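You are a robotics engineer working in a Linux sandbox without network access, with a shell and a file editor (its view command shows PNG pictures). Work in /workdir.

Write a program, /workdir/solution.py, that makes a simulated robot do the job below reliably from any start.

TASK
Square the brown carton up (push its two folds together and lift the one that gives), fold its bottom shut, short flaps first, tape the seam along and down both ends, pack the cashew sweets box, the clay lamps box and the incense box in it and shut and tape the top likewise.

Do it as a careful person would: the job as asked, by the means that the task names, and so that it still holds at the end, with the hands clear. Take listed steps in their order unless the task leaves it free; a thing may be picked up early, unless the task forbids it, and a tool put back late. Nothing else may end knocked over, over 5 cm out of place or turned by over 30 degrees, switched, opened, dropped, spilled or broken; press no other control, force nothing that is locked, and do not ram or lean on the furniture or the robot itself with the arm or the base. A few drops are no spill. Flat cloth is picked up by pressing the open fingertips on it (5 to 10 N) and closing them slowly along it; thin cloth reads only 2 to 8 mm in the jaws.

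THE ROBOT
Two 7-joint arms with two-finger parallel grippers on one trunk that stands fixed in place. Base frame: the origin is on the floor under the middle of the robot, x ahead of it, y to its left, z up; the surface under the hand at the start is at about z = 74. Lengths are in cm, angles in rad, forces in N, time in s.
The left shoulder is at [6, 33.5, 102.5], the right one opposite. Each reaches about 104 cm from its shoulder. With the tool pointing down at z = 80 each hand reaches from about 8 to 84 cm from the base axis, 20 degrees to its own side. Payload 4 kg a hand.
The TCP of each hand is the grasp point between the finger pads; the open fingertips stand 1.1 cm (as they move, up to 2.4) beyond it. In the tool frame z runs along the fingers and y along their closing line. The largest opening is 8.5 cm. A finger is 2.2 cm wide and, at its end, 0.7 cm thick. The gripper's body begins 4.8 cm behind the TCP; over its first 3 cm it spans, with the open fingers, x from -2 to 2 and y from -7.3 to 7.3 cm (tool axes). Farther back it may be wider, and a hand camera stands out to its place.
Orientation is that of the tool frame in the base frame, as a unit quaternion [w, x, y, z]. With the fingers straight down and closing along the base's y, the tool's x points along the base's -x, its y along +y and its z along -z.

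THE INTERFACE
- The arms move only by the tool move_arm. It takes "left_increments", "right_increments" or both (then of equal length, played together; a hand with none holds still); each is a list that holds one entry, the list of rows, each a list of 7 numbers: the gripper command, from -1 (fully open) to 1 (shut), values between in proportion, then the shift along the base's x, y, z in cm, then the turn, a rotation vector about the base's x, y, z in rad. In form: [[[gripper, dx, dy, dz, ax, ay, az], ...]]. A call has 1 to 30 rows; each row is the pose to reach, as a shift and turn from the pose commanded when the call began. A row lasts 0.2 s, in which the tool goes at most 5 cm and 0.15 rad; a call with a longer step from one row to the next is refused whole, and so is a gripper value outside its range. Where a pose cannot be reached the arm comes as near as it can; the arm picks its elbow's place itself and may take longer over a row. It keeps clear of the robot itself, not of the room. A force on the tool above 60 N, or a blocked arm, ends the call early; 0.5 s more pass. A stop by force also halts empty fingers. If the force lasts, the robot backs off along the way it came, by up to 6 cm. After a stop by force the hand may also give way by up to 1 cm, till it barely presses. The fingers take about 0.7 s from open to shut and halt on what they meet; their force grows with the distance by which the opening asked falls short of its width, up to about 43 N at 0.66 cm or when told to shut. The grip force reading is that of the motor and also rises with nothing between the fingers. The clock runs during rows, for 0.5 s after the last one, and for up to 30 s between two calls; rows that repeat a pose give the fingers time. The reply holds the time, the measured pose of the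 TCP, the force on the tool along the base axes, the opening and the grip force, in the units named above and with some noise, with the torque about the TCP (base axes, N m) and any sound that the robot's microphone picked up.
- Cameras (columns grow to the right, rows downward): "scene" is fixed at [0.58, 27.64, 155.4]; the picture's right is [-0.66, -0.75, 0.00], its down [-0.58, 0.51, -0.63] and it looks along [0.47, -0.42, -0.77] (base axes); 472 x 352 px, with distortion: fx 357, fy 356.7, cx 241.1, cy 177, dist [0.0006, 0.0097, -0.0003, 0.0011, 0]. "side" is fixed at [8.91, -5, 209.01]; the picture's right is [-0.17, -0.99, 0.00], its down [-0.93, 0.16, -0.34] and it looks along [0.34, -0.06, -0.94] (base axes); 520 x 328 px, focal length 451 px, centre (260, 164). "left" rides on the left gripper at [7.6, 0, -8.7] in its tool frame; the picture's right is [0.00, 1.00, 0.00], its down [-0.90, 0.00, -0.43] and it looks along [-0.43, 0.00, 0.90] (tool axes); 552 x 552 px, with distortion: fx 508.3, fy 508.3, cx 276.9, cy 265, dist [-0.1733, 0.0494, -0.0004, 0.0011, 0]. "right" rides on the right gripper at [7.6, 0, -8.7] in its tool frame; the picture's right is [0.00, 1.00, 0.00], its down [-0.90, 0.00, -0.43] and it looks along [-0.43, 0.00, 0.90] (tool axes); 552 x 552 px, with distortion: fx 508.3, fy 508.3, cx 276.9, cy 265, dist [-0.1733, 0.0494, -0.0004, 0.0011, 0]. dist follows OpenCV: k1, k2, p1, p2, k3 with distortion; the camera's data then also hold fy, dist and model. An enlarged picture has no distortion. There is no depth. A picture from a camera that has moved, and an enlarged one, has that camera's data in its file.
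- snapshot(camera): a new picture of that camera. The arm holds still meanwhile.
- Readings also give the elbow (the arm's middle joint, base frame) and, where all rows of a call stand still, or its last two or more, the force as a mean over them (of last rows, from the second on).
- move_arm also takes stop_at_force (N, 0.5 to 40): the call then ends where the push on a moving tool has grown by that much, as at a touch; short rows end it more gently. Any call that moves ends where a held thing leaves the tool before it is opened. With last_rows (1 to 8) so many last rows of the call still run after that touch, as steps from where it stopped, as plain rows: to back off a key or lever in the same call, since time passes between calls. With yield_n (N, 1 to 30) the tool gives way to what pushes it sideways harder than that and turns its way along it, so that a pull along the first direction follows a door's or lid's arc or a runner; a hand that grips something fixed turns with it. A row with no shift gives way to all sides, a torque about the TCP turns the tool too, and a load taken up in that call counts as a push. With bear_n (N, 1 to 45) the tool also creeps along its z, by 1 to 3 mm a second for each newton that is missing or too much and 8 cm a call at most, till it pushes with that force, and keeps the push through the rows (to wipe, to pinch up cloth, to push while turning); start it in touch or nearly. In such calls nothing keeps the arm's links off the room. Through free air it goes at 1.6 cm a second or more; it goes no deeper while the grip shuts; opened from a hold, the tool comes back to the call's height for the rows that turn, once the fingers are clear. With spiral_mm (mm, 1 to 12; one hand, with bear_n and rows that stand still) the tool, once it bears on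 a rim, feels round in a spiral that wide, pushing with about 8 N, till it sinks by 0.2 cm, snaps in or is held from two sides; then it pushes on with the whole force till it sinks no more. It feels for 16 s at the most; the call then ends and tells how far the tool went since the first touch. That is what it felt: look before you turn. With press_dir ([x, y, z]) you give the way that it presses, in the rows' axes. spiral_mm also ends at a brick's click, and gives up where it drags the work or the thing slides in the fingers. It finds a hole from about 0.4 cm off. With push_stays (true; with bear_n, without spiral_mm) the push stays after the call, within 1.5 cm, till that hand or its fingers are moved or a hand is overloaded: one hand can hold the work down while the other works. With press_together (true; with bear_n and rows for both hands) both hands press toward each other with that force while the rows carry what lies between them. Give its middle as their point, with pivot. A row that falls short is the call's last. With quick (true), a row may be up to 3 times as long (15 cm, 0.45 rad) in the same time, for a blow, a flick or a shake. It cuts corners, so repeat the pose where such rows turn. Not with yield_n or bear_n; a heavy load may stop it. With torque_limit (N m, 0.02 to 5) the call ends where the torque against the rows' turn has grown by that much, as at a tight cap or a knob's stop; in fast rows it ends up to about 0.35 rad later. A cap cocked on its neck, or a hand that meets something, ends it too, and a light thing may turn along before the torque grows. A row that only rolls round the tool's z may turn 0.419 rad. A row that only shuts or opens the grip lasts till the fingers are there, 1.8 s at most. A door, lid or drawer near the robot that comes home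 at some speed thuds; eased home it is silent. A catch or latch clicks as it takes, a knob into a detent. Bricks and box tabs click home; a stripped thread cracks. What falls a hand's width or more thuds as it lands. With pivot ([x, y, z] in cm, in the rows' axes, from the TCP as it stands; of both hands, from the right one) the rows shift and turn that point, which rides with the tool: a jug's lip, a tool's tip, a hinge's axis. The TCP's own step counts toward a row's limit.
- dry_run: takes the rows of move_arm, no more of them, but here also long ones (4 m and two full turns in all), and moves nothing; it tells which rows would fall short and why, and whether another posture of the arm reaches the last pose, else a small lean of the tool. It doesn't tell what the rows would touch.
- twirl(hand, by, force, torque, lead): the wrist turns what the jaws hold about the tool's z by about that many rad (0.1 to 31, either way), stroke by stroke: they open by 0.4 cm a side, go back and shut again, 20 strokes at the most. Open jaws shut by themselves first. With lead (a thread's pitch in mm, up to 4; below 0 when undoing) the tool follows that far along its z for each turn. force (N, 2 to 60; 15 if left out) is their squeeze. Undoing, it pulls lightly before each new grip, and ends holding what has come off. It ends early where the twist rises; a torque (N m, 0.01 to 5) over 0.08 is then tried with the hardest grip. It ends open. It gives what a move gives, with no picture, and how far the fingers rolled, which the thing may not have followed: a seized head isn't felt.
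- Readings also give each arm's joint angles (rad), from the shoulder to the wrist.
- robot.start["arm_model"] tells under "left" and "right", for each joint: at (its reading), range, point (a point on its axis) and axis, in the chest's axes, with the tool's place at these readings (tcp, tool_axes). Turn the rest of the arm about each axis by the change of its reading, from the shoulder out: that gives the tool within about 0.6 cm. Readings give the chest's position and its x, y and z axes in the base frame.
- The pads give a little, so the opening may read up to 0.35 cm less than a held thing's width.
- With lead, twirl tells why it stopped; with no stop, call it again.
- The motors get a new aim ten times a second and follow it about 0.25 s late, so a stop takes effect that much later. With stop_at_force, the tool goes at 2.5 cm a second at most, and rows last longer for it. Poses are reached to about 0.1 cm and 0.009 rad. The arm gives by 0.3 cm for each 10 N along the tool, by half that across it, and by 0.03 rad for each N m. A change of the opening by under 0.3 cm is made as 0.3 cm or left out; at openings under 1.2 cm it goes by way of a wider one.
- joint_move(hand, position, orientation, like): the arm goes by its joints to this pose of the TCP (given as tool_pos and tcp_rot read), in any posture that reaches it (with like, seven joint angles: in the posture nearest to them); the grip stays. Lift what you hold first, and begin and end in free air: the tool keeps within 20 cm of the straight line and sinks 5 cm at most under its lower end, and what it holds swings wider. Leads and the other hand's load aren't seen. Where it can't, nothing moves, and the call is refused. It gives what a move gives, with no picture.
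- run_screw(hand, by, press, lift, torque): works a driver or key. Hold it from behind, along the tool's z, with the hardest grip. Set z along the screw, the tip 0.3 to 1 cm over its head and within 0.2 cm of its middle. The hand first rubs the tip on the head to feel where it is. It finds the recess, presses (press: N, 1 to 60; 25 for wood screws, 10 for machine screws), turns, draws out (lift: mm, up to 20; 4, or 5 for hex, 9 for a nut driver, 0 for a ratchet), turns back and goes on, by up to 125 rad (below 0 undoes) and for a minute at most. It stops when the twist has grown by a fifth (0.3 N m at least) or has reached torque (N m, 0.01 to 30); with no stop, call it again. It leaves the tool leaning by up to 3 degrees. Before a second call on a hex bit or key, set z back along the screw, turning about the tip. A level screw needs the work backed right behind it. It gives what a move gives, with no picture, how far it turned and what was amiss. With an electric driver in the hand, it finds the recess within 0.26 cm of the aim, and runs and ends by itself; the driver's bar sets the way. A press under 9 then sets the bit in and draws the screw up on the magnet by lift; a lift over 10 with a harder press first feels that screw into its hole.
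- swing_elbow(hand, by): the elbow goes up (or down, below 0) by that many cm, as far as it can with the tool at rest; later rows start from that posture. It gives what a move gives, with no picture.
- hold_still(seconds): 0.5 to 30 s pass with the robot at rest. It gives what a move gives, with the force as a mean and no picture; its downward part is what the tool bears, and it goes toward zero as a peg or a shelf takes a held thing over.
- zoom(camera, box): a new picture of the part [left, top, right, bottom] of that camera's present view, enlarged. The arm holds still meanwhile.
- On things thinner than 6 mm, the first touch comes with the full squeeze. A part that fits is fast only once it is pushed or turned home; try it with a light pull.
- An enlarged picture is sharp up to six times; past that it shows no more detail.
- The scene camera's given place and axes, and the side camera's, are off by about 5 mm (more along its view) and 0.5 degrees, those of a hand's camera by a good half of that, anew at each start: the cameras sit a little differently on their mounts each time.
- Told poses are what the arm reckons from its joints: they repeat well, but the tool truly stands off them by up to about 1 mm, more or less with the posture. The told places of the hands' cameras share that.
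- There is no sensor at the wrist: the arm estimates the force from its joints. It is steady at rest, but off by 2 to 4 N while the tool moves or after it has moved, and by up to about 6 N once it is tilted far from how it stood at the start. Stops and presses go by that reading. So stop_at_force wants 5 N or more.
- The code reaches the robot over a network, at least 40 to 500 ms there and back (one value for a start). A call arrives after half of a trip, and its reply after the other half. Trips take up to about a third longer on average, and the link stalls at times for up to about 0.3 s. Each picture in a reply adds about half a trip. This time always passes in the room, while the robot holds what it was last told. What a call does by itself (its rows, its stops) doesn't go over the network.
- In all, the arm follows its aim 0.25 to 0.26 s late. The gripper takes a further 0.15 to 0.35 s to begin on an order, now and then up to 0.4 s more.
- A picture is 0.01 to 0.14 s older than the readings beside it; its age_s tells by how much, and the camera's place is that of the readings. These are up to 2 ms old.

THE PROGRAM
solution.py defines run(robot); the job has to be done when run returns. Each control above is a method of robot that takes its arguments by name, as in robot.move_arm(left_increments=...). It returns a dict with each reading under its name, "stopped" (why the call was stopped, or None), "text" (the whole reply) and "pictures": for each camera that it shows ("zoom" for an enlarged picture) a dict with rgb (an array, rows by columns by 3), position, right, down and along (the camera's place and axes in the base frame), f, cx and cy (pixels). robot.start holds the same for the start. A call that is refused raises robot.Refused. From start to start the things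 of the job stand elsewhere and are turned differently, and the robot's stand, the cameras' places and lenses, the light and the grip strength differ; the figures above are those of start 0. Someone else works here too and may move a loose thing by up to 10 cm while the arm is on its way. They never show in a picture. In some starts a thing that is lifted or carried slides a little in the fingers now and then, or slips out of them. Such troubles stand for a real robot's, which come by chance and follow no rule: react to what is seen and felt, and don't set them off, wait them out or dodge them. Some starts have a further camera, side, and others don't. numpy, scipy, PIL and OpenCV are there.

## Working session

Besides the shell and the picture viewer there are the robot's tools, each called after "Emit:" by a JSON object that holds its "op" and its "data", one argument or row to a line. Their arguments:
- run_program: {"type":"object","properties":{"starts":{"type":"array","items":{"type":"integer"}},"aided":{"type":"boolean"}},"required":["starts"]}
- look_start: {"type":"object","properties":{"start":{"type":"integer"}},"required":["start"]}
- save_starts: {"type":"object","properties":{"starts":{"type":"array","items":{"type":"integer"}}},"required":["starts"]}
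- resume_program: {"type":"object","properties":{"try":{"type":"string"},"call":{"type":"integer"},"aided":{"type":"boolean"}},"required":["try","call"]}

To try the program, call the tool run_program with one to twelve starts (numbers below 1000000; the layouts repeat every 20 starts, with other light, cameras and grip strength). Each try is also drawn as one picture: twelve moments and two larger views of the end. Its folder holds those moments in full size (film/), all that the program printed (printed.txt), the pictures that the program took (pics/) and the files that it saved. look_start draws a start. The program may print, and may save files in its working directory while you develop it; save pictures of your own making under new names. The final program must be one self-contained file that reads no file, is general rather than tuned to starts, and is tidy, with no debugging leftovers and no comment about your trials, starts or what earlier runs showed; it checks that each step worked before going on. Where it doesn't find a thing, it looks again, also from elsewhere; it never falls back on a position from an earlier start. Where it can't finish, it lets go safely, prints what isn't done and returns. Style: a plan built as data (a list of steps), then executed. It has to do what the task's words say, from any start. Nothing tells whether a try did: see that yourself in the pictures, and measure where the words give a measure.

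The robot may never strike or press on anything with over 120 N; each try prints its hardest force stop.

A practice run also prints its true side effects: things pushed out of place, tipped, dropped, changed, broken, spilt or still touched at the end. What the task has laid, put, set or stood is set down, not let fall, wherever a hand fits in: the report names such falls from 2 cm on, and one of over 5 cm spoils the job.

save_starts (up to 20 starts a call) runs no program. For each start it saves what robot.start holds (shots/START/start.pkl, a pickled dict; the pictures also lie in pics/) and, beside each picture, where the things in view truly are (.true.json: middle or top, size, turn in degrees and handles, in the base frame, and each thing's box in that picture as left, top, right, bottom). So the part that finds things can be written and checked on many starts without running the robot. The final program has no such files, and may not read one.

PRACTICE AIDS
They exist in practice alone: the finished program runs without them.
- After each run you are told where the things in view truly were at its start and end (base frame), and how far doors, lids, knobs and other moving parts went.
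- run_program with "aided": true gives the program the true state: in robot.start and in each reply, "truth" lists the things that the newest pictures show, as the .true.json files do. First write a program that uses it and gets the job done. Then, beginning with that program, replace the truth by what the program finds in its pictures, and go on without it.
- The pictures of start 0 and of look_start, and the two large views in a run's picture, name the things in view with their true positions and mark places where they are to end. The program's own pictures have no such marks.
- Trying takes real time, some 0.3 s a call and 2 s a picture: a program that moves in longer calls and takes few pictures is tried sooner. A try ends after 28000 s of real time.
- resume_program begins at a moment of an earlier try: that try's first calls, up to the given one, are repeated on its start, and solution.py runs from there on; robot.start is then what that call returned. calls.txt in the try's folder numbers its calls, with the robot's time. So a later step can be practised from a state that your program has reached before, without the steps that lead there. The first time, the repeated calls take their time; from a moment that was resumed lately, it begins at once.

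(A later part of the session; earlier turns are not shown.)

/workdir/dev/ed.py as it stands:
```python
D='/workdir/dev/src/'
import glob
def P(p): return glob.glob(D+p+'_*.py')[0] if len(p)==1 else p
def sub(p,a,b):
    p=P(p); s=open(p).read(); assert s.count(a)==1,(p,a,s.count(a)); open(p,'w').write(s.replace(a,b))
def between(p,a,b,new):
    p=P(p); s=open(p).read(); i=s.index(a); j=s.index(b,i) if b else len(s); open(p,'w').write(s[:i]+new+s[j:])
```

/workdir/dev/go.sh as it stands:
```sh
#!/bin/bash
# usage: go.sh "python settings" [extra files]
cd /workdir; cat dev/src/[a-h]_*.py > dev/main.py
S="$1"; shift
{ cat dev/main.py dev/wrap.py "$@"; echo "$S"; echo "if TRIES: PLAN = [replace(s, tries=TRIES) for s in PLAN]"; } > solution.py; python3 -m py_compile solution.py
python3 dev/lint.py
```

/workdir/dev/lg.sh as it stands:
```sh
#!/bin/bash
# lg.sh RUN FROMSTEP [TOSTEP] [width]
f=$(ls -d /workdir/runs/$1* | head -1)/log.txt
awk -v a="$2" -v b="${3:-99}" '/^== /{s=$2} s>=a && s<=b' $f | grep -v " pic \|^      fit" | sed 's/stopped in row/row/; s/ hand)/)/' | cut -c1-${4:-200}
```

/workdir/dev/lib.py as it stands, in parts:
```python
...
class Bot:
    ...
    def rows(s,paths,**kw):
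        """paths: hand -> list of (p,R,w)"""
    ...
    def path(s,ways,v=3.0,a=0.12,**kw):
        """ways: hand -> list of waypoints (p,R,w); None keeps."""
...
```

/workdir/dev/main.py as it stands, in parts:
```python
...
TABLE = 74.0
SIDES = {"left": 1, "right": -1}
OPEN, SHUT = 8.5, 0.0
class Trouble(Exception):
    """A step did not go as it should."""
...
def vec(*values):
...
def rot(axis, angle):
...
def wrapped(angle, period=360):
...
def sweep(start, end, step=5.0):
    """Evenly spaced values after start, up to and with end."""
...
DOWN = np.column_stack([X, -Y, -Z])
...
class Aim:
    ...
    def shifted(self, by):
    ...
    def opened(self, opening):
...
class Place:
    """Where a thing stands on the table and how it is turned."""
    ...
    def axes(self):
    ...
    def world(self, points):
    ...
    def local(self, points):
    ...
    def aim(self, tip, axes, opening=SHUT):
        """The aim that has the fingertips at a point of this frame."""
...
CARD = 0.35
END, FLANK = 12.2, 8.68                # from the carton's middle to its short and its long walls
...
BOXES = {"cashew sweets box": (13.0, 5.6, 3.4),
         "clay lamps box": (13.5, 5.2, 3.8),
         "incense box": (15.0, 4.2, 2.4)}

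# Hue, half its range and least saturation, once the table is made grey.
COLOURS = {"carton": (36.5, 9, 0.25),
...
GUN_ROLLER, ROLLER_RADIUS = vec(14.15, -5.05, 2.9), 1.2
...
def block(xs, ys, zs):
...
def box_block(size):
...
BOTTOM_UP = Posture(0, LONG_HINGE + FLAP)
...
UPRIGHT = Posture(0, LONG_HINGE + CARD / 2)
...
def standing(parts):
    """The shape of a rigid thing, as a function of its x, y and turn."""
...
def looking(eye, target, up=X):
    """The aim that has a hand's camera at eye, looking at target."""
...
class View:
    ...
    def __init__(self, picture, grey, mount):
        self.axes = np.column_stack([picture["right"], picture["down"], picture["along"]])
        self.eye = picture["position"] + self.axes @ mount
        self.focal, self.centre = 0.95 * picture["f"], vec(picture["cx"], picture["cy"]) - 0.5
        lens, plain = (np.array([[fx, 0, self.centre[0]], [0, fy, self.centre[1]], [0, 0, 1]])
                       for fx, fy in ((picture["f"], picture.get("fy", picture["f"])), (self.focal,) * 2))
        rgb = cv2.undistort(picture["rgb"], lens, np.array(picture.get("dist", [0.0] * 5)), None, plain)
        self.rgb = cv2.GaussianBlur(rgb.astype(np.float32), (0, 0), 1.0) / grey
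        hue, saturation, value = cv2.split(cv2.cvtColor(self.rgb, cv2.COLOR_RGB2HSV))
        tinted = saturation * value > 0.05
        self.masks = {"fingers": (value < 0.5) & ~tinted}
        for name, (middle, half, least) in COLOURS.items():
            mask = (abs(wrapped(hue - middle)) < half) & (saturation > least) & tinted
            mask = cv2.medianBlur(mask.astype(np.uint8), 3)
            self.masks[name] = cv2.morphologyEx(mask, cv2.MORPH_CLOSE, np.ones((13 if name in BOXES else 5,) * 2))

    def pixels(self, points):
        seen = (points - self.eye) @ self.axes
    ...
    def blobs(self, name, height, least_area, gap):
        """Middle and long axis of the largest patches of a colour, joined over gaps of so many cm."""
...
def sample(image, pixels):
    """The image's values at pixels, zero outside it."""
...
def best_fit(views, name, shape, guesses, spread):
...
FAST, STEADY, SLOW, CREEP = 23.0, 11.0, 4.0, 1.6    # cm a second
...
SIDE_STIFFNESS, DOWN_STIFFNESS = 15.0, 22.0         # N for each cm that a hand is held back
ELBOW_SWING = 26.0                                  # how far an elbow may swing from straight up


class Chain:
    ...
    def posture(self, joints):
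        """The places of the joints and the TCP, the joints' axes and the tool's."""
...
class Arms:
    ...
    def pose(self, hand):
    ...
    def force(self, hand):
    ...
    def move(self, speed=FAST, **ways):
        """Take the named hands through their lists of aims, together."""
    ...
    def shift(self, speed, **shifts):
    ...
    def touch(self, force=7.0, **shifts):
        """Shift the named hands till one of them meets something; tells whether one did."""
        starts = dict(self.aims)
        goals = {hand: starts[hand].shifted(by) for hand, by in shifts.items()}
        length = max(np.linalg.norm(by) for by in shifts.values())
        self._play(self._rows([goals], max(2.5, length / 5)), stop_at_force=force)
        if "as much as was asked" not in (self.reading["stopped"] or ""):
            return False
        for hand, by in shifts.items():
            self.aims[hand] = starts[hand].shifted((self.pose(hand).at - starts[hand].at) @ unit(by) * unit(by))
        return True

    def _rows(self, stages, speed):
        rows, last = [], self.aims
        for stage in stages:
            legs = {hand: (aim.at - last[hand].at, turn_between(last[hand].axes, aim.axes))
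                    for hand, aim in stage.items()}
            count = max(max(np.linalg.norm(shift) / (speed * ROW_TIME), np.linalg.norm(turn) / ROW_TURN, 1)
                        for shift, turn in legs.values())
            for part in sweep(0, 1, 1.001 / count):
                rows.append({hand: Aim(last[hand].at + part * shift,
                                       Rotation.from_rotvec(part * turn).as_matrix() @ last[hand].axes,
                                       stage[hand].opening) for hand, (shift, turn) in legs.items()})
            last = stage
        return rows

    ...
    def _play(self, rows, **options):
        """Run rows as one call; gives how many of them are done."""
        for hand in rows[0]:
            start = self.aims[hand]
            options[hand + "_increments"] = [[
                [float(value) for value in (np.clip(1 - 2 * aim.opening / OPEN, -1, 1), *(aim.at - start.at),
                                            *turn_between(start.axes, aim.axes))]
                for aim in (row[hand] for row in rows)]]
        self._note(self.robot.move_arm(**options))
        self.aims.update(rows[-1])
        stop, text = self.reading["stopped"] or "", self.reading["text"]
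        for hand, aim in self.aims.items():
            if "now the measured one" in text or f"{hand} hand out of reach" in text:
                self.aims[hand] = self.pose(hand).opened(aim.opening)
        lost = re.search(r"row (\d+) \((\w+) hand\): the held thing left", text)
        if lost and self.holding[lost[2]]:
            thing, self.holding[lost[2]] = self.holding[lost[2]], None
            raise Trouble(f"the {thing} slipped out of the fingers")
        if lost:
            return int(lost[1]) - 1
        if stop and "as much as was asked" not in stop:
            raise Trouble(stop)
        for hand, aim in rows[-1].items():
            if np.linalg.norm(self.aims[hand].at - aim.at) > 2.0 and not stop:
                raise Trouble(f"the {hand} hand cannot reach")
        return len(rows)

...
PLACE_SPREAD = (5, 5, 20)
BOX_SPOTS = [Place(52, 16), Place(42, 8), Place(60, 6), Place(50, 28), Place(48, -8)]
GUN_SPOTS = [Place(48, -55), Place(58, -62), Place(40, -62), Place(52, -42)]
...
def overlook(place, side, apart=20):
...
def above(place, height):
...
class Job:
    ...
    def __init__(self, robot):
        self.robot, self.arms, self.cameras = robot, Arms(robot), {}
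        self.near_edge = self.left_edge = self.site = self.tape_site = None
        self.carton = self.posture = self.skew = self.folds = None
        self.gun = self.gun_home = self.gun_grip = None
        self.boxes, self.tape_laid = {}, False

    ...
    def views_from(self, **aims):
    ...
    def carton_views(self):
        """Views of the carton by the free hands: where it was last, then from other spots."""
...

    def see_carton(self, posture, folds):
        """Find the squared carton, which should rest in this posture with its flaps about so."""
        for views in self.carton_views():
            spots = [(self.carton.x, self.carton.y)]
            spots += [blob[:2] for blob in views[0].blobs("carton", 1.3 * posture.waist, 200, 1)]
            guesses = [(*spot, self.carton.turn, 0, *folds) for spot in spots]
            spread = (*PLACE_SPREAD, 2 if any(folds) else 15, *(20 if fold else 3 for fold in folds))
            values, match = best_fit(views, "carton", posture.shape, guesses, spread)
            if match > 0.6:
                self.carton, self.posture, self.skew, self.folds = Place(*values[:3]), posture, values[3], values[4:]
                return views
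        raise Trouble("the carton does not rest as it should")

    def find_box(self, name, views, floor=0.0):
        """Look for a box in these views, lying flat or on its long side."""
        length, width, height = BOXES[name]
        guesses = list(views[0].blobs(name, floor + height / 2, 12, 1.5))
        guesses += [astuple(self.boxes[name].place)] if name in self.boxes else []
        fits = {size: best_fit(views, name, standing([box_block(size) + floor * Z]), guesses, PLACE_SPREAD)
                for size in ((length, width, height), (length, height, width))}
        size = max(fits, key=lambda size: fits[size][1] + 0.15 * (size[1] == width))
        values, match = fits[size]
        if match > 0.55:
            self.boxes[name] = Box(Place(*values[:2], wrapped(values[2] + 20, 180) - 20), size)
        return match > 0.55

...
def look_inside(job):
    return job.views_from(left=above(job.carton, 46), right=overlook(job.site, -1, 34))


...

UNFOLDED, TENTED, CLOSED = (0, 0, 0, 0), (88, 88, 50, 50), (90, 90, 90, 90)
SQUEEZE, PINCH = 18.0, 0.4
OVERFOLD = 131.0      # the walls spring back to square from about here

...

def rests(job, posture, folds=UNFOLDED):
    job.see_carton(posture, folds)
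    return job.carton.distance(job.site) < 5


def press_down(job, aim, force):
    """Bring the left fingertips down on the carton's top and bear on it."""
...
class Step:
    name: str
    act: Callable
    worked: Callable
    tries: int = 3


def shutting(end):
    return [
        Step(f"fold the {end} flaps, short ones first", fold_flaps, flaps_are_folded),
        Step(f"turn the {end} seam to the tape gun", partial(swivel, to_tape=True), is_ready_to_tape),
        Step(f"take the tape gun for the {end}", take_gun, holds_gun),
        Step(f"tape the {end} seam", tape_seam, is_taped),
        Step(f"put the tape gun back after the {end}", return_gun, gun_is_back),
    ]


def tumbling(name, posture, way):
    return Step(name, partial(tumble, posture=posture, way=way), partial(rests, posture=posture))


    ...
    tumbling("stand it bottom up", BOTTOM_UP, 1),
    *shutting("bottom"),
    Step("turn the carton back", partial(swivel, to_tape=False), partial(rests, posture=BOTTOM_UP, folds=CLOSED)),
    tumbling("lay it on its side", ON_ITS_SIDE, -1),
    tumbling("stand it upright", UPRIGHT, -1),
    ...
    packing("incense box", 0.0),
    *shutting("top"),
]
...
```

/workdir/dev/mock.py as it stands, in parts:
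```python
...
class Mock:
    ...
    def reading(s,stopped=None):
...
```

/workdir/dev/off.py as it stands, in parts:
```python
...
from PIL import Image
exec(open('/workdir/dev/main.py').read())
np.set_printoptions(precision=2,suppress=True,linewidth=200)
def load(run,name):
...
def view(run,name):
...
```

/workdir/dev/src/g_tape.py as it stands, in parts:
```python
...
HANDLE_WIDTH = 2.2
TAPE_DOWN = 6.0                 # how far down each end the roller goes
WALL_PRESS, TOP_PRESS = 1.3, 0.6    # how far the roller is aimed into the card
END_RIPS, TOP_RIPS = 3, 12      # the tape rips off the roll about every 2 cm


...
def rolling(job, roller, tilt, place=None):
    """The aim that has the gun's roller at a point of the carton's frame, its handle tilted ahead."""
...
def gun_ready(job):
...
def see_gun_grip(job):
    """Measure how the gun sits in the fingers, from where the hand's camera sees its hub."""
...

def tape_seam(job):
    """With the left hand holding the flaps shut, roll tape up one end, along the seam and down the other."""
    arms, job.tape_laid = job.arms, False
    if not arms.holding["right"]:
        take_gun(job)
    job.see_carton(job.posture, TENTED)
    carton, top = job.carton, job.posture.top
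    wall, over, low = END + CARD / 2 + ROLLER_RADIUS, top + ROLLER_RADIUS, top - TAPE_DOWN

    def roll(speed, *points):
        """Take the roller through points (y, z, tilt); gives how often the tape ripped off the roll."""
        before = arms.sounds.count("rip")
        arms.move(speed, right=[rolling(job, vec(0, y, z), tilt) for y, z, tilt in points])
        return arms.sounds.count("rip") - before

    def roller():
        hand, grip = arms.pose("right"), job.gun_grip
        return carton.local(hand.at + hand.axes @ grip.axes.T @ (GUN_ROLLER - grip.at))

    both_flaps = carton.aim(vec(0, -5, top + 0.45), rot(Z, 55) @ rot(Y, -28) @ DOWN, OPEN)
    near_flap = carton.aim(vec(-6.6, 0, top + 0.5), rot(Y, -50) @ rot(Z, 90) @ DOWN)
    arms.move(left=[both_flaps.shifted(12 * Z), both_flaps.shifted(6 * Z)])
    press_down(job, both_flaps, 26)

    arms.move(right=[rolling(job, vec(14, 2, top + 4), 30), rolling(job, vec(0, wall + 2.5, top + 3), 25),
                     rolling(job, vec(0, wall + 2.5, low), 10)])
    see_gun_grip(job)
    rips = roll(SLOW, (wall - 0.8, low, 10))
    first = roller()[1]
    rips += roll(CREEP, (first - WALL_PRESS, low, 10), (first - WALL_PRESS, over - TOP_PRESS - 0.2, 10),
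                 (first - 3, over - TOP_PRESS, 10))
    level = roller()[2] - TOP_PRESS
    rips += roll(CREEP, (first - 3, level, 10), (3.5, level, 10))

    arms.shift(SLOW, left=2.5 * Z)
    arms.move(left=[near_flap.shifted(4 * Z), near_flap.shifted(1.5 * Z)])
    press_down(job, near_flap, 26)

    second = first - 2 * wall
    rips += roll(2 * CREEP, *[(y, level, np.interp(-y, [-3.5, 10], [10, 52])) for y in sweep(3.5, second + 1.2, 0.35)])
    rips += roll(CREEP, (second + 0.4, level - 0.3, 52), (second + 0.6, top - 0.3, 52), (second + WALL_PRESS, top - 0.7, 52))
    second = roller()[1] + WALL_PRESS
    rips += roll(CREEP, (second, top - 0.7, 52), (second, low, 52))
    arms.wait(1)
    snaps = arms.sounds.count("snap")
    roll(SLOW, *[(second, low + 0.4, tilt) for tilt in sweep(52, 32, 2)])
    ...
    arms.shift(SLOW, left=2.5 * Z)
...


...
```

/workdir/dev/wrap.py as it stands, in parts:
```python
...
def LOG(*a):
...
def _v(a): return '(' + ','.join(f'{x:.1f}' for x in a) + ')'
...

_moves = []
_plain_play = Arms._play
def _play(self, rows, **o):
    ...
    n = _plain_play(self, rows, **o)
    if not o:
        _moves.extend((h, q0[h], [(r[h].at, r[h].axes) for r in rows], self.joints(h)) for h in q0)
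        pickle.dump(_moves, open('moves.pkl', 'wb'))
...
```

View /workdir/v/a.png

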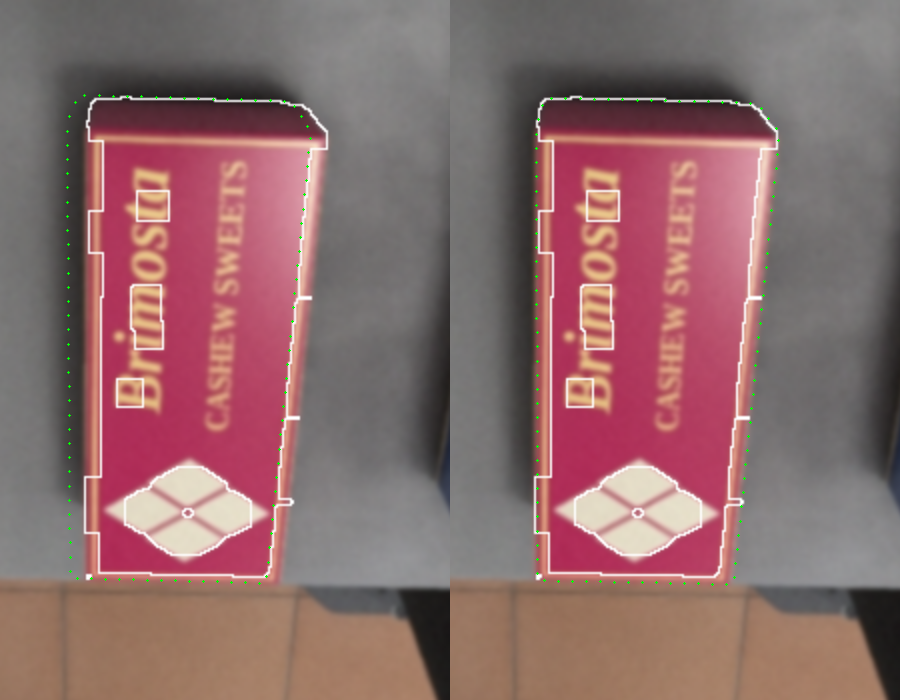

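```bash
cd /workdir; cat > /tmp/b.py <<'E'
exec(open('/workdir/dev/off.py').read())
import os
out=[]
for d in sorted(glob.glob('/workdir/runs/0[23][0-9]_*')):
    if not glob.glob(d+'/state_*.pkl'): continue
    s=int(d.split('start')[1]); T={}
    for f in glob.glob(f'/workdir/shots/{s}/pics/*.true.json'):
        for t in json.load(open(f))['things']: T[t['name']]=t
    for f in sorted(glob.glob(d+'/pics/*_left.json')):
        z=json.load(open(f))['position'][2]
        if '/000' in f or 104<z<134: continue
        try: v=view(os.path.basename(d),os.path.basename(f)[:-5])
        except Exception as e: continue
        for n in BOXES:
            val,m=best_fit([v],n,standing([box_block(BOXES[n])]),list(v.blobs(n,1.7,12,1.5)),PLACE_SPREAD)
            for c,yaw in [(T[n]['centre'],T[n]['yaw'])]+([((47.35,32.53),0)] if '036' in d else []):
                if m>0.4 and np.hypot(val[0]-c[0],val[1]-c[1])<1.5: out.append((z>104,n[:2],val[0]-c[0],val[1]-c[1],wrapped(val[2]-yaw,180),m))
for far in (0,1):
    for n in ('ca','cl','in'):
        a=np.array([o[2:] for o in out if o[0]==far and o[1]==n]); print(far,n,len(a),'rms',np.sqrt((a[:,:3]**2).mean(0)),'max',abs(a[:,:3]).max(0),'match',np.percentile(a[:,3],[0,20,50]))
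E
python3 /tmp/b.py; python3 - <<'E'
import sys; sys.path.insert(0,'/workdir/dev')
from ed import *
sub('b','''            mask = cv2.medianBlur(mask.astype(np.uint8), 3)
''','''            mask = cv2.medianBlur(mask.astype(np.uint8), 3)
            if name in BOXES:
                mask |= cv2.dilate(mask, np.ones((2 * border + 1,) * 2)) & tinted & (value > 1.1)
''')
sub('b','''        self.masks = {"fingers"''','''        border = round(BOX_BORDER * self.focal / max(20, self.eye[2] - TABLE))
        self.masks = {"fingers"''')
sub('a','''         "incense box": (15.0, 4.2, 2.4)}
''','''         "incense box": (15.0, 4.2, 2.4)}
BOX_BORDER = 0.36                      # the light frame printed round their tops
''')
E
dev/go.sh "" >/dev/null; python3 /tmp/b.py
```

```text
0 ca 16 rms [0.13 0.14 0.64] max [0.29 0.44 1.81] match [0.65 0.7  0.79]
0 cl 11 rms [0.26 0.19 0.37] max [0.68 0.41 0.78] match [0.6  0.76 0.88]
0 in 8 rms [0.03 0.08 0.38] max [0.05 0.15 0.72] match [0.81 0.84 0.9 ]
1 ca 26 rms [0.25 0.37 0.74] max [0.37 0.53 1.57] match [0.44 0.69 0.92]
1 cl 16 rms [0.11 0.22 0.57] max [0.21 0.32 1.34] match [0.82 0.93 1.  ]
1 in 28 rms [0.15 0.34 6.  ] max [ 0.42  1.01 22.57] match [1. 1. 1.]
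0 ca 13 rms [0.09 0.06 0.46] max [0.14 0.1  0.88] match [0.81 0.97 1.  ]
0 cl 11 rms [0.26 0.19 0.28] max [0.68 0.41 0.64] match [0.76 0.87 0.96]
0 in 8 rms [0.04 0.08 0.39] max [0.06 0.15 0.73] match [0.85 0.86 0.92]
1 ca 28 rms [0.28 0.35 0.56] max [0.46 0.51 1.42] match [0.69 0.95 1.  ]
1 cl 16 rms [0.15 0.24 0.62] max [0.21 0.35 1.84] match [0.85 0.93 1.  ]
1 in 28 rms [0.15 0.34 6.  ] max [ 0.42  1.01 22.57] match [1. 1. 1.]
```

```bash
cd /workdir; python3 - <<'E'
import sys; sys.path.insert(0,'/workdir/dev')
from ed import *
between('c','''        starts = dict(self.aims)
        goals =''','    def _rows(self','''        goals = {hand: self.aims[hand].shifted(by) for hand, by in shifts.items()}
        length = max(np.linalg.norm(by) for by in shifts.values())
        self._play(self._rows([goals], max(2.5, length / 5)), stop_at_force=force)
        if TOUCHED not in (self.reading["stopped"] or ""):
            return False
        self.aims.update({hand: self.pose(hand).opened(goal.opening) for hand, goal in goals.items()})
        return True

''')
sub('c','''        if stop and "as much as was asked" not in stop:''','''        if stop and TOUCHED not in stop:''')
sub('c','''may swing from straight up
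''','''may swing from straight up
TOUCHED = "as much as was asked"
''')
sub('g','''TAPE_DOWN = 6.0                 # how far down each end the roller goes
WALL_PRESS, TOP_PRESS = 1.3, 0.6    # how far the roller is aimed into the card
END_RIPS, TOP_RIPS = 3, 12      # the tape rips off the roll about every 2 cm
''','''TAPE_DOWN = 6.0                     # how far down each end the roller goes
WALL_PRESS, TOP_PRESS = 1.3, 0.6    # how far the roller is aimed into the card
UP_TILT, DOWN_TILT = 10, 52         # of the handle, going up the first end and down the second
''')
between('g','def tape_seam(job):','','''def tape_seam(job):
    """With the left hand holding the flaps shut, roll tape up one end, along the seam and down the other."""
    arms = job.arms
    job.see_carton(job.posture, TENTED, CLOSED)
    carton, top = job.carton, job.posture.top
    wall, over, low = END + CARD / 2 + ROLLER_RADIUS, top + ROLLER_RADIUS, top - TAPE_DOWN

    def roll(speed, tilt, *points):
        """Take the roller through points (y, z); gives where it then is."""
        tilts = np.broadcast_to(tilt, len(points))
        arms.move(speed, right=[rolling(job, vec(0, *point), tilt) for point, tilt in zip(points, tilts)])
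        hand, grip = arms.pose("right"), job.gun_grip
        return carton.local(hand.at + hand.axes @ grip.axes.T @ (GUN_ROLLER - grip.at))[1:]

    both_flaps = carton.aim(vec(0, -5, top + 0.1), rot(Z, 55) @ rot(Y, -28) @ DOWN, OPEN)
    near_flap = carton.aim(vec(-5.4, 0, top + 0.5), rot(Y, -48) @ DOWN, OPEN)
    arms.move(left=[both_flaps.shifted(12 * Z), both_flaps.shifted(6.5 * Z)])
    press_down(job, both_flaps, 26)

    arms.move(right=[rolling(job, vec(14, 2, top + 4), 30), rolling(job, vec(0, wall + 2.5, top + 3), 25),
                     rolling(job, vec(0, wall + 2.5, low), UP_TILT)])
    see_gun_grip(job)
    first, _ = roll(SLOW, UP_TILT, (wall - 0.8, low))
    _, level = roll(CREEP, UP_TILT, (first - WALL_PRESS, low), (first - WALL_PRESS, over - TOP_PRESS - 0.2),
                    (first - 3, over - TOP_PRESS)) - (0, TOP_PRESS)
    roll(CREEP, UP_TILT, (first - 3, level), (3.5, level))

    arms.shift(SLOW, left=2.5 * Z)
    arms.move(left=[near_flap.shifted(4 * Z - 5 * carton.axes[:, 1]), near_flap.shifted(2 * Z)])
    press_down(job, near_flap, 26)

    second = first - 2 * wall
    along = sweep(3.5, second + 1.2, 0.35)
    roll(2 * CREEP, np.interp(-along, [-3.5, 10], [UP_TILT, DOWN_TILT]), *[(y, level) for y in along])
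    second, _ = roll(CREEP, DOWN_TILT, (second - 0.6, level), (second - 0.6, top - 1.4), (second + 1.0, top - 1.4))
    roll(CREEP, DOWN_TILT, (second + WALL_PRESS, top - 1.1), (second + WALL_PRESS, low))
    snaps = arms.sounds.count("snap")
    for tilt in sweep(DOWN_TILT - 4, 24, 4):
        if arms.sounds.count("snap") == snaps:
            roll(SLOW, tilt, (second + 0.5, low + 0.4))
    roll(STEADY, 40, (second - 4, low + 1), (second - 4, top))
    arms.shift(SLOW, left=2.5 * Z)
    arms.move(left=[near_flap.shifted(12 * Z)], right=[gun_ready(job)])


def tape_contrast(job, view, ys, zs):
    """How much the card's colour in the seam's plane differs from that to both sides, at each y and z."""
    def colour(xs):
        points = job.carton.world(block(xs, ys, zs)).reshape(len(xs), -1, 3)
        return np.log(np.median(sample(view.rgb, view.pixels(points)), axis=0) + 0.02)

    across = np.linspace(-1.2, 1.2, 13)
    return abs(colour(across) - (colour(across - 4.6) + colour(across + 4.6)) / 2).sum(1)


def seam_is_taped(job):
    views = job.see_carton(job.posture, TENTED, CLOSED)
    contrast = tape_contrast(job, views[0], np.arange(-11, 12, 2), [job.posture.top])
    return min(job.folds[2:]) > 70 and contrast.min() > TAPE_CONTRAST


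def see_tape_ends(job):
    carton, top = job.carton, job.posture.top
    views = job.views_from(**{hand: looking(carton.world(vec(3, side * (END + 21), top + 22)),
                                            carton.world(vec(0, side * END, top))) for hand, side in SIDES.items()})
    job.tape_ends = [tape_contrast(job, view, [side * (END + CARD / 2)], top - vec(1.2, 3.0, 4.6))
                     for view, side in zip(views, SIDES.values())]


def ends_are_taped(job):
    return np.min(job.tape_ends) > TAPE_CONTRAST


''')
sub('g','''UP_TILT, DOWN_TILT =''','''TAPE_CONTRAST = 0.22
UP_TILT, DOWN_TILT =''')
sub('d','self.boxes, self.tape_laid = {}, False','self.boxes, self.tape_ends = {}, None')
between('d','    def see_carton(','    def find_box','''    def see_carton(self, posture, *states):
        """Find the squared carton, which should rest in this posture with its flaps in one of these states."""
        for views in self.carton_views():
            spots = [(self.carton.x, self.carton.y)]
            spots += [blob[:2] for blob in views[0].blobs("carton", 1.3 * posture.waist, 200, 1)]
            fits = [best_fit(views, "carton", posture.shape, [(*spot, self.carton.turn, 0, *folds) for spot in spots],
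                             (*PLACE_SPREAD, *STATE_SPREADS[folds])) for folds in states]
            values, match = max(fits, key=lambda result: result[1])
            if match > 0.6:
                self.carton, self.posture, self.skew, self.folds = Place(*values[:3]), posture, values[3], values[4:]
                return views
        raise Trouble("the carton does not rest as it should")

''')
sub('d','''BOX_SPOTS =''','''UNFOLDED, TENTED, CLOSED = (0, 0, 0, 0), (88, 88, 50, 50), (90, 90, 90, 90)
STATE_SPREADS = {UNFOLDED: (15, 3, 3, 3, 3), TENTED: (2, 20, 20, 12, 12), CLOSED: (2, 1, 1, 1, 1)}
BOX_SPOTS =''')
sub('f','''UNFOLDED, TENTED, CLOSED = (0, 0, 0, 0), (88, 88, 50, 50), (90, 90, 90, 90)
''','')
sub('h','''    tries: int = 3
''','''    tries: int = 3
    back: int = 0    # how many steps to go back when the tries are used up
''')
between('h','def shutting','def tumbling','''def shutting(end, posture):
    return [
        Step(f"fold the {end} flaps, short ones first", fold_flaps, flaps_are_folded),
        Step(f"turn the {end} seam to the tape gun", partial(swivel, to_tape=True), is_ready_to_tape),
        Step(f"take the tape gun for the {end}", take_gun, holds_gun),
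        Step(f"tape the {end} seam", tape_seam, seam_is_taped, tries=1, back=1),
        Step(f"put the tape gun back after the {end}", return_gun, gun_is_back),
        Step(f"turn the taped {end} straight", partial(swivel, to_tape=False), partial(rests, posture, CLOSED)),
        Step(f"check the ends of the {end} tape", see_tape_ends, ends_are_taped, tries=1, back=5),
    ]


''')
sub('h','''*shutting("bottom"),
    Step("turn the carton back", partial(swivel, to_tape=False), partial(rests, posture=BOTTOM_UP, folds=CLOSED)),
''','''*shutting("bottom", BOTTOM_UP),
''')
sub('h','*shutting("top")','*shutting("top", UPRIGHT)')
sub('h','partial(rests, posture=posture)','partial(rests, posture, UNFOLDED)')
sub('f','def rests(job, posture, folds=UNFOLDED):','def rests(posture, folds, job):')
sub('f','''    job.see_carton(job.posture, TENTED)
    return min''','''    job.see_carton(job.posture, TENTED, CLOSED)
    return min''')
W='/workdir/dev/wrap.py'
sub(W,'''_moves = []''','''_tc = tape_contrast
def tape_contrast(*a):
    r = _tc(*a); LOG('   seen tape', r); return r
_moves = []''')
sub(W,'''    if not o:
''','''    for h in rows[0]:
        d = self.pose(h).at - self.aims[h].at
        if np.linalg.norm(d) > 0.45 + np.linalg.norm(self.force(h)) / 12: LOG('   OFF', h, _v(d))
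    if not o:
''')
E
dev/go.sh "RESUME=('034_start8',138); FILM=(14,15,16,17,18); TRIES=1"
```

```text
long line 174
long line 722
long line 767
```

Emit:
{"op": "resume_program", "data": {
  "try": "034_start8",
  "call": 138,
  "aided": true
}}

```text
start 8: the program ran to its end; ended at 462 s after 101 calls; force stops 0; side effects: none; picture: runs/037_start8/film.png
truly, at the start (base frame, cm): brown carton middle [57.7, -19.6, 74.2], turned -78.0 degrees; cashew sweets box middle [45.3, 2.2, 75.7], turned -39.0 degrees; brown carton inside top [53.3, -20.6, 82.8], turned -78.0 degrees; clay lamps box middle [48.7, 17.5, 75.9], turned 151.0 degrees; incense box middle [67.1, 9.6, 75.2], turned -179.0 degrees; brown carton back bottom flap middle [52.2, -38.3, 75.2], turned to 0.0 degrees (shut 90.0, open 0.0); brown carton back wall middle [61.3, -36.2, 75.2], turned to 178.0 degrees (shut 90.0, open 0.0); brown carton right bottom flap middle [53.3, -41.6, 74.5], turned to -0.0 degrees (shut 90.0, open 0.0); brown carton right wall middle [62.1, -39.7, 74.5], turned to 2.0 degrees (shut 90.0, open 0.0); brown carton front bottom flap middle [48.5, -21.7, 74.2], turned to 0.0 degrees (shut 90.0, open 0.0); brown carton left bottom flap middle [48.1, -18.2, 74.9], turned to 0.0 degrees (shut 90.0, open 0.0); brown carton left wall middle [56.9, -16.2, 74.9], turned to 2.0 degrees (shut 90.0, open 0.0); brown carton back top flap middle [70.5, -34.2, 75.2], turned to 0.0 degrees (shut 90.0, open 0.0); brown carton right top flap middle [70.9, -37.7, 74.5], turned to -0.0 degrees (shut 90.0, open 0.0); brown carton front top flap middle [66.8, -17.6, 74.2], turned to 0.0 degrees (shut 90.0, open 0.0); brown carton left top flap middle [65.7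, -14.3, 74.9], turned to 0.0 degrees (shut 90.0, open 0.0)
truly, at the end (base frame, cm): brown carton middle [60.1, -10.1, 79.2], turned -90.0 degrees; cashew sweets box middle [51.4, -14.1, 76.4], turned 0.0 degrees; brown carton inside top [51.5, -10.1, 74.8], turned -90.0 degrees; clay lamps box middle [49.1, 22.0, 75.9], turned -180.0 degrees; incense box middle [68.4, 20.5, 75.2], turned 180.0 degrees; brown carton right top flap middle [51.4, -22.2, 88.2], turned to -0.0 degrees (shut 90.0, open 0.0); brown carton left top flap middle [51.5, 2.1, 88.2], turned to 0.0 degrees (shut 90.0, open 0.0); brown carton back top flap middle [42.8, -10.0, 88.6], turned to 0.7 degrees (shut 90.0, open 0.0); brown carton front top flap middle [60.1, -10.1, 88.6], turned to 1.0 degrees (shut 90.0, open 0.0); brown carton right wall middle [51.4, -22.2, 79.2], turned to 90.2 degrees (shut 90.0, open 0.0)
truly, parts that move: brown carton back bottom flap turns from 90 (shut) to 0 (open) degrees: 0 at the start, 0 to 90.3 on the way, 90.2 at the end; brown carton back wall turns from 90 (shut) to 0 (open) degrees: 178 at the start, 89.8 to 178 on the way, 89.8 at the end; brown carton right bottom flap turns from 90 (shut) to 0 (open) degrees: -0 at the start, -0 to 90 on the way, 89.9 at the end; brown carton right wall turns from 90 (shut) to 0 (open) degrees: 2 at the start, 2 to 90.2 on the way, 90.2 at the end; brown carton front bottom flap turns from 90 (shut) to 0 (open) degrees: 0 at the start, 0 to 90.3 on the way, 90.2 at the end; brown carton left bottom flap turns from 90 (shut) to 0 (open) degrees: 0 at the start, 0 to 90 on the way, 89.9 at the end; brown carton left wall turns from 90 (shut) to 0 (open) degrees: 2 at the start, 2 to 90.2 on the way, 90.2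 at the end; brown carton back top flap turns from 90 (shut) to 0 (open) degrees: 0 at the start, 0 to 3.4 on the way, 0.7 at the end
FAILED step 14 pack the cashew sweets box at call 239, 460.5 s
```

```bash
cd /workdir; cat > dev/lq.sh <<'E'
#!/bin/bash
# short log: no flap angles, no joint lists
/workdir/dev/lg.sh $1 $2 ${3:-99} 400 | sed 's/[a-z][bt]f=[-0-9.]* //g; s/lw=[0-9.]* //; s/?\([lr]\)q([^)]*)e([^)]*)/?\1/g; s/heard: //' | cut -c1-${4:-170}
E
chmod +x dev/lq.sh; dev/lq.sh 037_start8 8 8 | tail -22;  dev/lq.sh 037_start8 9 13 | grep "tape\|OFF"; dev/lq.sh 037_start8 14; grep -A3 "^23[0-9] pic" runs/037_start8/log.txt | grep fit; ls runs/037_start8 | tr '\n' ' '
```

```text
150 285s tape_seam:1174 L(44.8,-23.9,94.8)F(0,0,-2)w8.5 | C(44.8,-14.8,87.6)-150,90 ! row 4 (left): the held thing left the tool
151 286s tape_seam:1174 L(44.5,-24.4,94.8)F(1,2,0)w8.5 | C(44.8,-14.8,87.6)-150,90
152 288s tape_seam:1175 L(46.2,-16.6,96.0)F(1,1,1)w8.5 | C(44.8,-14.8,87.6)-150,90
153 290s press_down:979 L(46.2,-16.7,94.4)F(1,2,9)w8.5 | C(44.9,-14.9,87.6)-150,90
154 291s press_down:984 L(46.3,-16.8,94.4)F(-0,3,18)w8.6 | C(45.0,-15.1,87.6)-150,90
155 292s press_down:984 L(46.4,-16.9,94.4)F(-1,2,22)w8.6 | C(45.0,-15.1,87.6)-150,90
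156 299s roll:1157 L(46.4,-16.9,94.4)F(-0,2,22)w8.6 R(43.5,-25.9,112.6)F(2,2,4)w2.2 | C(45.0,-15.2,87.6)-150,90 ! rip, rip, rip
157 306s roll:1157 L(46.4,-16.9,94.4)F(-0,1,22)w8.6 R(34.6,-31.2,110.2)F(1,1,4)w2.2 | C(45.0,-15.2,87.6)-150,90 ! rip, rip, rip
158 312s roll:1157 L(46.4,-16.9,94.4)F(-1,3,23)w8.6 R(27.6,-35.3,108.1)F(-1,-2,3)w2.2 | C(45.0,-15.2,87.6)-150,90 ! rip, rip
159 316s roll:1157 L(46.5,-16.9,94.4)F(1,2,22)w8.6 R(27.1,-35.6,105.8)F(-8,-4,-3)w2.2 | C(45.1,-15.1,87.6)-150,90 ! rip
160 320s roll:1157 L(46.6,-16.7,94.4)F(2,3,22)w8.6 R(27.5,-35.4,101.2)F(-8,-4,-1)w2.2 | C(45.3,-15.0,87.6)-149,90 ! rip
161 322s roll:1157 L(46.6,-16.7,94.4)F(2,3,22)w8.6 R(28.9,-34.5,103.3)F(-2,-1,-4)w2.2 | C(45.3,-15.0,87.6)-149,90
162 323s roll:1157 L(46.6,-16.7,94.4)F(2,3,22)w8.6 R(29.8,-33.9,104.0)F(-4,-2,-4)w2.2 | C(45.3,-15.0,87.6)-149,90 ! snap
163 325s roll:1157 L(46.6,-16.7,94.4)F(2,3,22)w8.6 R(26.1,-36.1,109.6)F(0,0,-4)w2.2 | C(45.3,-15.0,87.6)-149,90
164 327s tape_seam:1188 L(46.3,-16.5,95.0)F(-1,0,-0)w8.5 | C(44.9,-14.8,87.6)-149,90
165 329s tape_seam:1189 L(46.2,-16.6,103.8)F(-0,0,-1)w8.5 R(41.0,-46.6,107.6)F(-0,2,-3)w2.2 | C(44.9,-14.8,87.6)-149,90 ?r
166 332s elbow:483 L(46.2,-16.6,103.8)F(0,2,-1)w8.5 | C(44.9,-14.8,87.6)-149,90 e(21,26,141) ?r
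167 334s tape_seam:1189 L(46.1,-16.6,106.0)F(1,1,-2)w8.5 R(44.7,-49.1,107.2)F(0,2,-4)w2.2 | C(44.9,-14.8,87.6)-149,90 ?r
168 336s views_from:575 L(48.5,-6.8,118.3)F(0,1,-1)w8.5 | C(44.9,-14.8,87.6)-149,90 ?r
   seen see_carton (49.3,-22.1,-59.3) skew 0.4 folds (82,83,84,82)
   seen tape [0.42 0.38 0.4  0.49 0.63 0.74 0.79 0.79 0.79 0.87 0.82 0.86]
   done 8 at call 169
== 9 put the tape gun back after the bottom
== 10 turn the taped bottom straight
== 11 check the ends of the bottom tape
   seen tape [0.65 0.58 0.63]
   seen tape [0.81 0.77 0.77]
   OFF left (0.2,0.6,0.8)
   OFF right (0.1,-0.6,0.6)
   OFF left (0.1,0.6,0.9)
   OFF right (0.1,-0.7,0.8)
== 14 pack the cashew sweets box
211 421s pack:788 R(50.7,-36.8,119.7)F(2,-1,-0)w8.5 | C(60.1,-10.1,79.2)-90,90
213 424s take_box:724 L(51.1,32.6,90.6)F(1,-1,2)w8.5 | C(60.1,-10.1,79.2)-90,90
   seen find_box cashew sweets box True (47.4,32.6,-0.4)(13.0, 5.6, 3.4) err(-0.01,0.10,-0.4)
216 426s take_box:734 L(45.3,32.7,79.6)F(-2,0,1)w7.4 | C(60.1,-10.1,79.2)-90,90
218 428s take_box:735 L(45.3,32.6,76.6)F(0,1,2)w7.4 | C(60.1,-10.1,79.2)-90,90
220 431s take_box:737 L(45.3,32.5,76.7)F(0,1,1)w5.5 | C(60.1,-10.1,79.2)-90,90
222 438s pack:794 L(48.9,-9.8,97.6)F(-0,0,-0)w5.5 | C(60.1,-10.1,79.2)-90,90
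224 440s pack:794 L(49.2,-14.1,97.5)F(-1,1,-2)w5.5 | C(60.1,-10.1,79.2)-90,90
226 450s pack:795 L(49.3,-14.1,77.4)F(1,1,-2)w5.5 | C(60.1,-10.1,79.2)-90,90 ! row 25 (left): TOUCH
   OFF left (-0.0,0.0,0.8)
228 451s pack:799 L(49.3,-14.1,77.4)F(1,1,0)w6.6 | C(60.1,-10.1,79.2)-90,90
230 454s pack:800 L(49.3,-14.0,100.3)F(-0,0,-1)w6.6 | C(60.1,-10.1,79.2)-90,90
232 457s views_from:575 L(48.3,-9.8,108.8)F(0,0,0)w8.5 R(50.7,-36.9,119.7)F(1,1,-0)w8.5 | C(60.1,-10.1,79.2)-90,90
   seen find_box cashew sweets box False 
236 460s views_from:575 L(48.9,16.0,124.9)F(-0,0,0)w8.5 |  C(60.1,-10.1,79.2)-90,90
   seen find_box cashew sweets box True (51.2,-15.9,0.9)(13.0, 5.6, 3.4) err(-0.22,-1.83,0.9)
      fit cashew sweets box (50.8,-14.1,178.9) 0.38
      fit cashew sweets box (50.6,-14.5,179.3) 0.43
      fit cashew sweets box (51.2,-15.9,180.9) 0.92
      fit cashew sweets box (51.0,-14.8,179.9) 0.79
calls.txt film film.png fit_139_c.jpg fit_146_tg.jpg fit_169_c.jpg fit_178_tg.jpg fit_187_c.jpg fit_200_c.jpg fit_210_c.jpg fit_215_csb.jpg fit_235_csb.jpg log.txt moves.pkl pics printed.txt solution.py state_169.pkl state_178.pkl state_187.pkl state_190.pkl state_200.pkl state_210.pkl 
```

View /workdir/runs/037_start8/fit_235_csb.jpg

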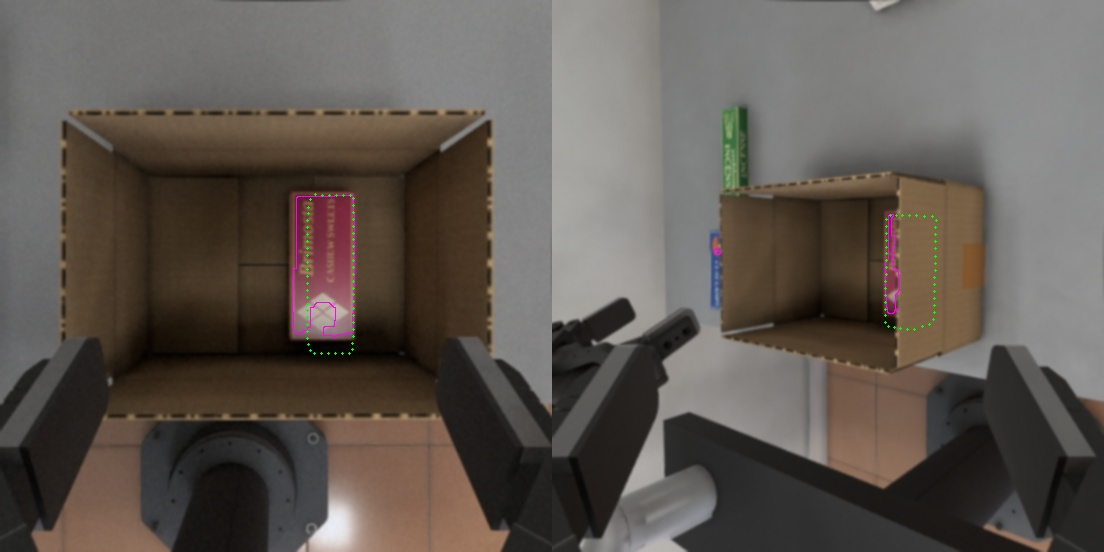

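```bash
cd /workdir; python3 - <<'E'
import sys; sys.path.insert(0,'/workdir/dev')
from ed import *
sub('e','''job.views_from(left=above(job.carton, 46), right=overlook(job.site, -1, 34))''','''job.views_from(left=above(job.carton, 50))''')
W='/workdir/dev/wrap.py'
sub(W,'''        if np.linalg.norm(d) > 0.45''','''        if not o and np.linalg.norm(d) > 0.45''')
E
dev/go.sh "RESUME=('037_start8',210); FILM=(18,21); TRIES=1"
```

```text
long line 174
long line 722
long line 767
```

Emit:
{"op": "resume_program", "data": {
  "try": "037_start8",
  "call": 210,
  "aided": true
}}

```text
start 8: the program ran to its end; ended at 501 s after 34 calls; force stops 0; side effects: none; picture: runs/038_start8/film.png
truly, at the start (base frame, cm): brown carton middle [57.7, -19.6, 74.2], turned -78.0 degrees; cashew sweets box middle [45.3, 2.2, 75.7], turned -39.0 degrees; brown carton inside top [53.3, -20.6, 82.8], turned -78.0 degrees; clay lamps box middle [48.7, 17.5, 75.9], turned 151.0 degrees; incense box middle [67.1, 9.6, 75.2], turned -179.0 degrees; brown carton back bottom flap middle [52.2, -38.3, 75.2], turned to 0.0 degrees (shut 90.0, open 0.0); brown carton back wall middle [61.3, -36.2, 75.2], turned to 178.0 degrees (shut 90.0, open 0.0); brown carton right bottom flap middle [53.3, -41.6, 74.5], turned to -0.0 degrees (shut 90.0, open 0.0); brown carton right wall middle [62.1, -39.7, 74.5], turned to 2.0 degrees (shut 90.0, open 0.0); brown carton front bottom flap middle [48.5, -21.7, 74.2], turned to 0.0 degrees (shut 90.0, open 0.0); brown carton left bottom flap middle [48.1, -18.2, 74.9], turned to 0.0 degrees (shut 90.0, open 0.0); brown carton left wall middle [56.9, -16.2, 74.9], turned to 2.0 degrees (shut 90.0, open 0.0); brown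 carton back top flap middle [70.5, -34.2, 75.2], turned to 0.0 degrees (shut 90.0, open 0.0); brown carton right top flap middle [70.9, -37.7, 74.5], turned to -0.0 degrees (shut 90.0, open 0.0); brown carton front top flap middle [66.8, -17.6, 74.2], turned to 0.0 degrees (shut 90.0, open 0.0); brown carton left top flap middle [65.7, -14.3, 74.9], turned to 0.0 degrees (shut 90.0, open 0.0)
truly, at the end (base frame, cm): brown carton middle [60.2, -9.8, 79.2], turned -90.0 degrees; cashew sweets box middle [51.4, -15.4, 76.4], turned 4.0 degrees; brown carton inside top [51.5, -9.8, 74.8], turned -90.0 degrees; clay lamps box middle [51.7, -3.4, 76.6], turned 172.0 degrees; incense box middle [68.4, 20.5, 75.2], turned 180.0 degrees; brown carton back top flap middle [42.8, -9.7, 88.6], turned to 0.7 degrees (shut 90.0, open 0.0); brown carton front top flap middle [60.1, -9.8, 88.6], turned to 1.0 degrees (shut 90.0, open 0.0); brown carton right top flap middle [51.4, -21.9, 88.2], turned to -0.0 degrees (shut 90.0, open 0.0); brown carton left top flap middle [51.5, 2.5, 88.2], turned to 0.0 degrees (shut 90.0, open 0.0); brown carton back wall middle [42.8, -9.7, 79.2], turned to 89.8 degrees (shut 90.0, open 0.0); brown carton right wall middle [51.4, -21.9, 79.2], turned to 90.2 degrees (shut 90.0, open 0.0); brown carton left wall middle [51.5, 2.5, 79.2], turned to 90.2 degrees (shut 90.0, open 0.0); brown carton back bottom flap middle [47.1, -9.7, 74.2], turned to 90.1 degrees (shut 90.0, open 0.0); brown carton right bottom flap middle [51.5, -17.6, 74.6], turned to 89.9 degrees (shut 90.0, open 0.0); brown carton left bottom flap middle [51.5, -1.9, 74.6], turned to 89.9 degrees (shut 90.0, open 0.0); brown carton front bottom flap middle [55.8, -9.8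, 74.2], turned to 90.1 degrees (shut 90.0, open 0.0)
truly, parts that move: brown carton back bottom flap turns from 90 (shut) to 0 (open) degrees: 0 at the start, 0 to 90.3 on the way, 90.1 at the end; brown carton back wall turns from 90 (shut) to 0 (open) degrees: 178 at the start, 89.8 to 178 on the way, 89.8 at the end; brown carton right bottom flap turns from 90 (shut) to 0 (open) degrees: -0 at the start, -0 to 90 on the way, 89.9 at the end; brown carton right wall turns from 90 (shut) to 0 (open) degrees: 2 at the start, 2 to 90.2 on the way, 90.2 at the end; brown carton front bottom flap turns from 90 (shut) to 0 (open) degrees: 0 at the start, 0 to 90.3 on the way, 90.1 at the end; brown carton left bottom flap turns from 90 (shut) to 0 (open) degrees: 0 at the start, 0 to 90 on the way, 89.9 at the end; brown carton left wall turns from 90 (shut) to 0 (open) degrees: 2 at the start, 2 to 90.2 on the way, 90.2 at the end; brown carton back top flap turns from 90 (shut) to 0 (open) degrees: 0 at the start, 0 to 3.4 on the way, 0.7 at the end
FAILED step 16 slide those two apart at call 244, 500.4 s
```

```bash
cd /workdir; dev/lq.sh 038_start8 15; grep "fit " runs/038_start8/log.txt | tail -12; ls runs/038_start8 | tr '\n' ' '
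```

```text
== 15 pack the clay lamps box
224 453s pack:788 R(50.7,-36.9,119.7)F(2,-0,-1)w8.5 | C(60.1,-10.1,79.2)-90,90
225 456s take_box:724 L(52.9,22.2,91.1)F(-0,1,2)w8.5 | C(60.1,-10.1,79.2)-90,90
   seen find_box clay lamps box True (49.0,22.1,-0.1)(13.5, 5.2, 3.8) err(-0.14,0.10,-0.1)
227 458s take_box:734 L(46.8,22.1,80.1)F(-0,-0,-0)w7.0 | C(60.1,-10.1,79.2)-90,90
228 460s take_box:735 L(46.9,22.1,77.0)F(0,1,1)w7.0 | C(60.1,-10.1,79.2)-90,90
229 462s take_box:737 L(46.9,22.0,77.1)F(1,1,1)w5.1 | C(60.1,-10.1,79.2)-90,90
230 467s pack:794 L(49.3,-5.7,97.9)F(2,1,-2)w5.1 | C(60.1,-10.1,79.2)-90,90
231 476s pack:795 L(49.3,-5.7,77.8)F(-1,-1,2)w5.1 | C(60.1,-10.1,79.2)-90,90 ! row 25 (left): TOUCH
232 478s pack:799 L(49.3,-5.7,77.8)F(-0,-1,1)w6.2 | C(60.1,-10.1,79.2)-90,90
233 480s pack:800 L(49.3,-5.7,100.8)F(-1,-2,-1)w6.2 | C(60.1,-10.1,79.2)-90,90
234 482s views_from:575 L(48.3,-9.8,112.9)F(2,0,0)w8.5 | C(60.1,-10.1,79.2)-90,90
   seen find_box clay lamps box True (52.0,-5.5,-0.3)(13.5, 3.8, 5.2) err(0.47,0.16,-0.3)
   done 15 at call 235
== 16 slide those two apart
236 485s make_room:826 L(49.6,-9.2,99.7)F(1,1,2)w0.0 | C(60.1,-10.1,79.2)-90,90
237 487s make_room:827 L(49.7,-9.2,83.7)F(2,2,-0)w0.0 | C(60.1,-10.1,79.2)-90,90
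238 490s make_room:828 L(49.7,-9.5,80.1)F(2,1,1)w0.0 | C(60.2,-9.8,79.2)-90,90 ! row 10 (left): TOUCH
239 495s make_room:829 L(49.7,-9.5,80.2)F(2,1,1)w6.0 | C(60.2,-9.8,79.2)-90,90
240 496s make_room:830 L(49.7,-9.5,80.2)F(2,2,1)w5.0 | C(60.2,-9.8,79.2)-90,90
241 499s make_room:831 L(49.7,-9.5,101.1)F(1,-0,0)w5.0 | C(60.2,-9.8,79.2)-90,90
242 500s views_from:575 L(48.4,-9.8,112.9)F(1,1,0)w8.5 | C(60.2,-9.8,79.2)-90,90
   seen find_box cashew sweets box True (50.9,-15.2,3.0)(13.0, 5.6, 3.4) err(-0.48,0.17,-1.0)
   seen find_box clay lamps box True (51.1,-3.1,-8.6)(13.5, 3.8, 5.2) err(-0.64,0.32,-0.6)
      fit cashew sweets box (47.4,32.6,179.8) 1.00
      fit cashew sweets box (47.4,31.8,180.0) 0.45
      fit cashew sweets box (50.9,-13.8,178.6) 0.64
      fit cashew sweets box (50.6,-14.5,179.0) 0.46
      fit clay lamps box (49.0,22.1,179.9) 1.00
      fit clay lamps box (49.1,22.2,-6.7) 0.33
      fit clay lamps box (51.5,-5.0,180.7) 0.49
      fit clay lamps box (52.0,-5.5,179.7) 0.85
      fit cashew sweets box (50.9,-15.2,3.0) 0.63
      fit cashew sweets box (50.7,-15.7,-176.9) 0.46
      fit clay lamps box (51.6,-2.4,-8.3) 0.49
      fit clay lamps box (51.1,-3.1,171.4) 0.98
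calls.txt film film.png fit_213_csb.jpg fit_223_csb.jpg fit_226_clb.jpg fit_235_clb.jpg fit_243_clb.jpg fit_243_csb.jpg log.txt moves.pkl pics printed.txt solution.py state_223.pkl state_235.pkl 
```

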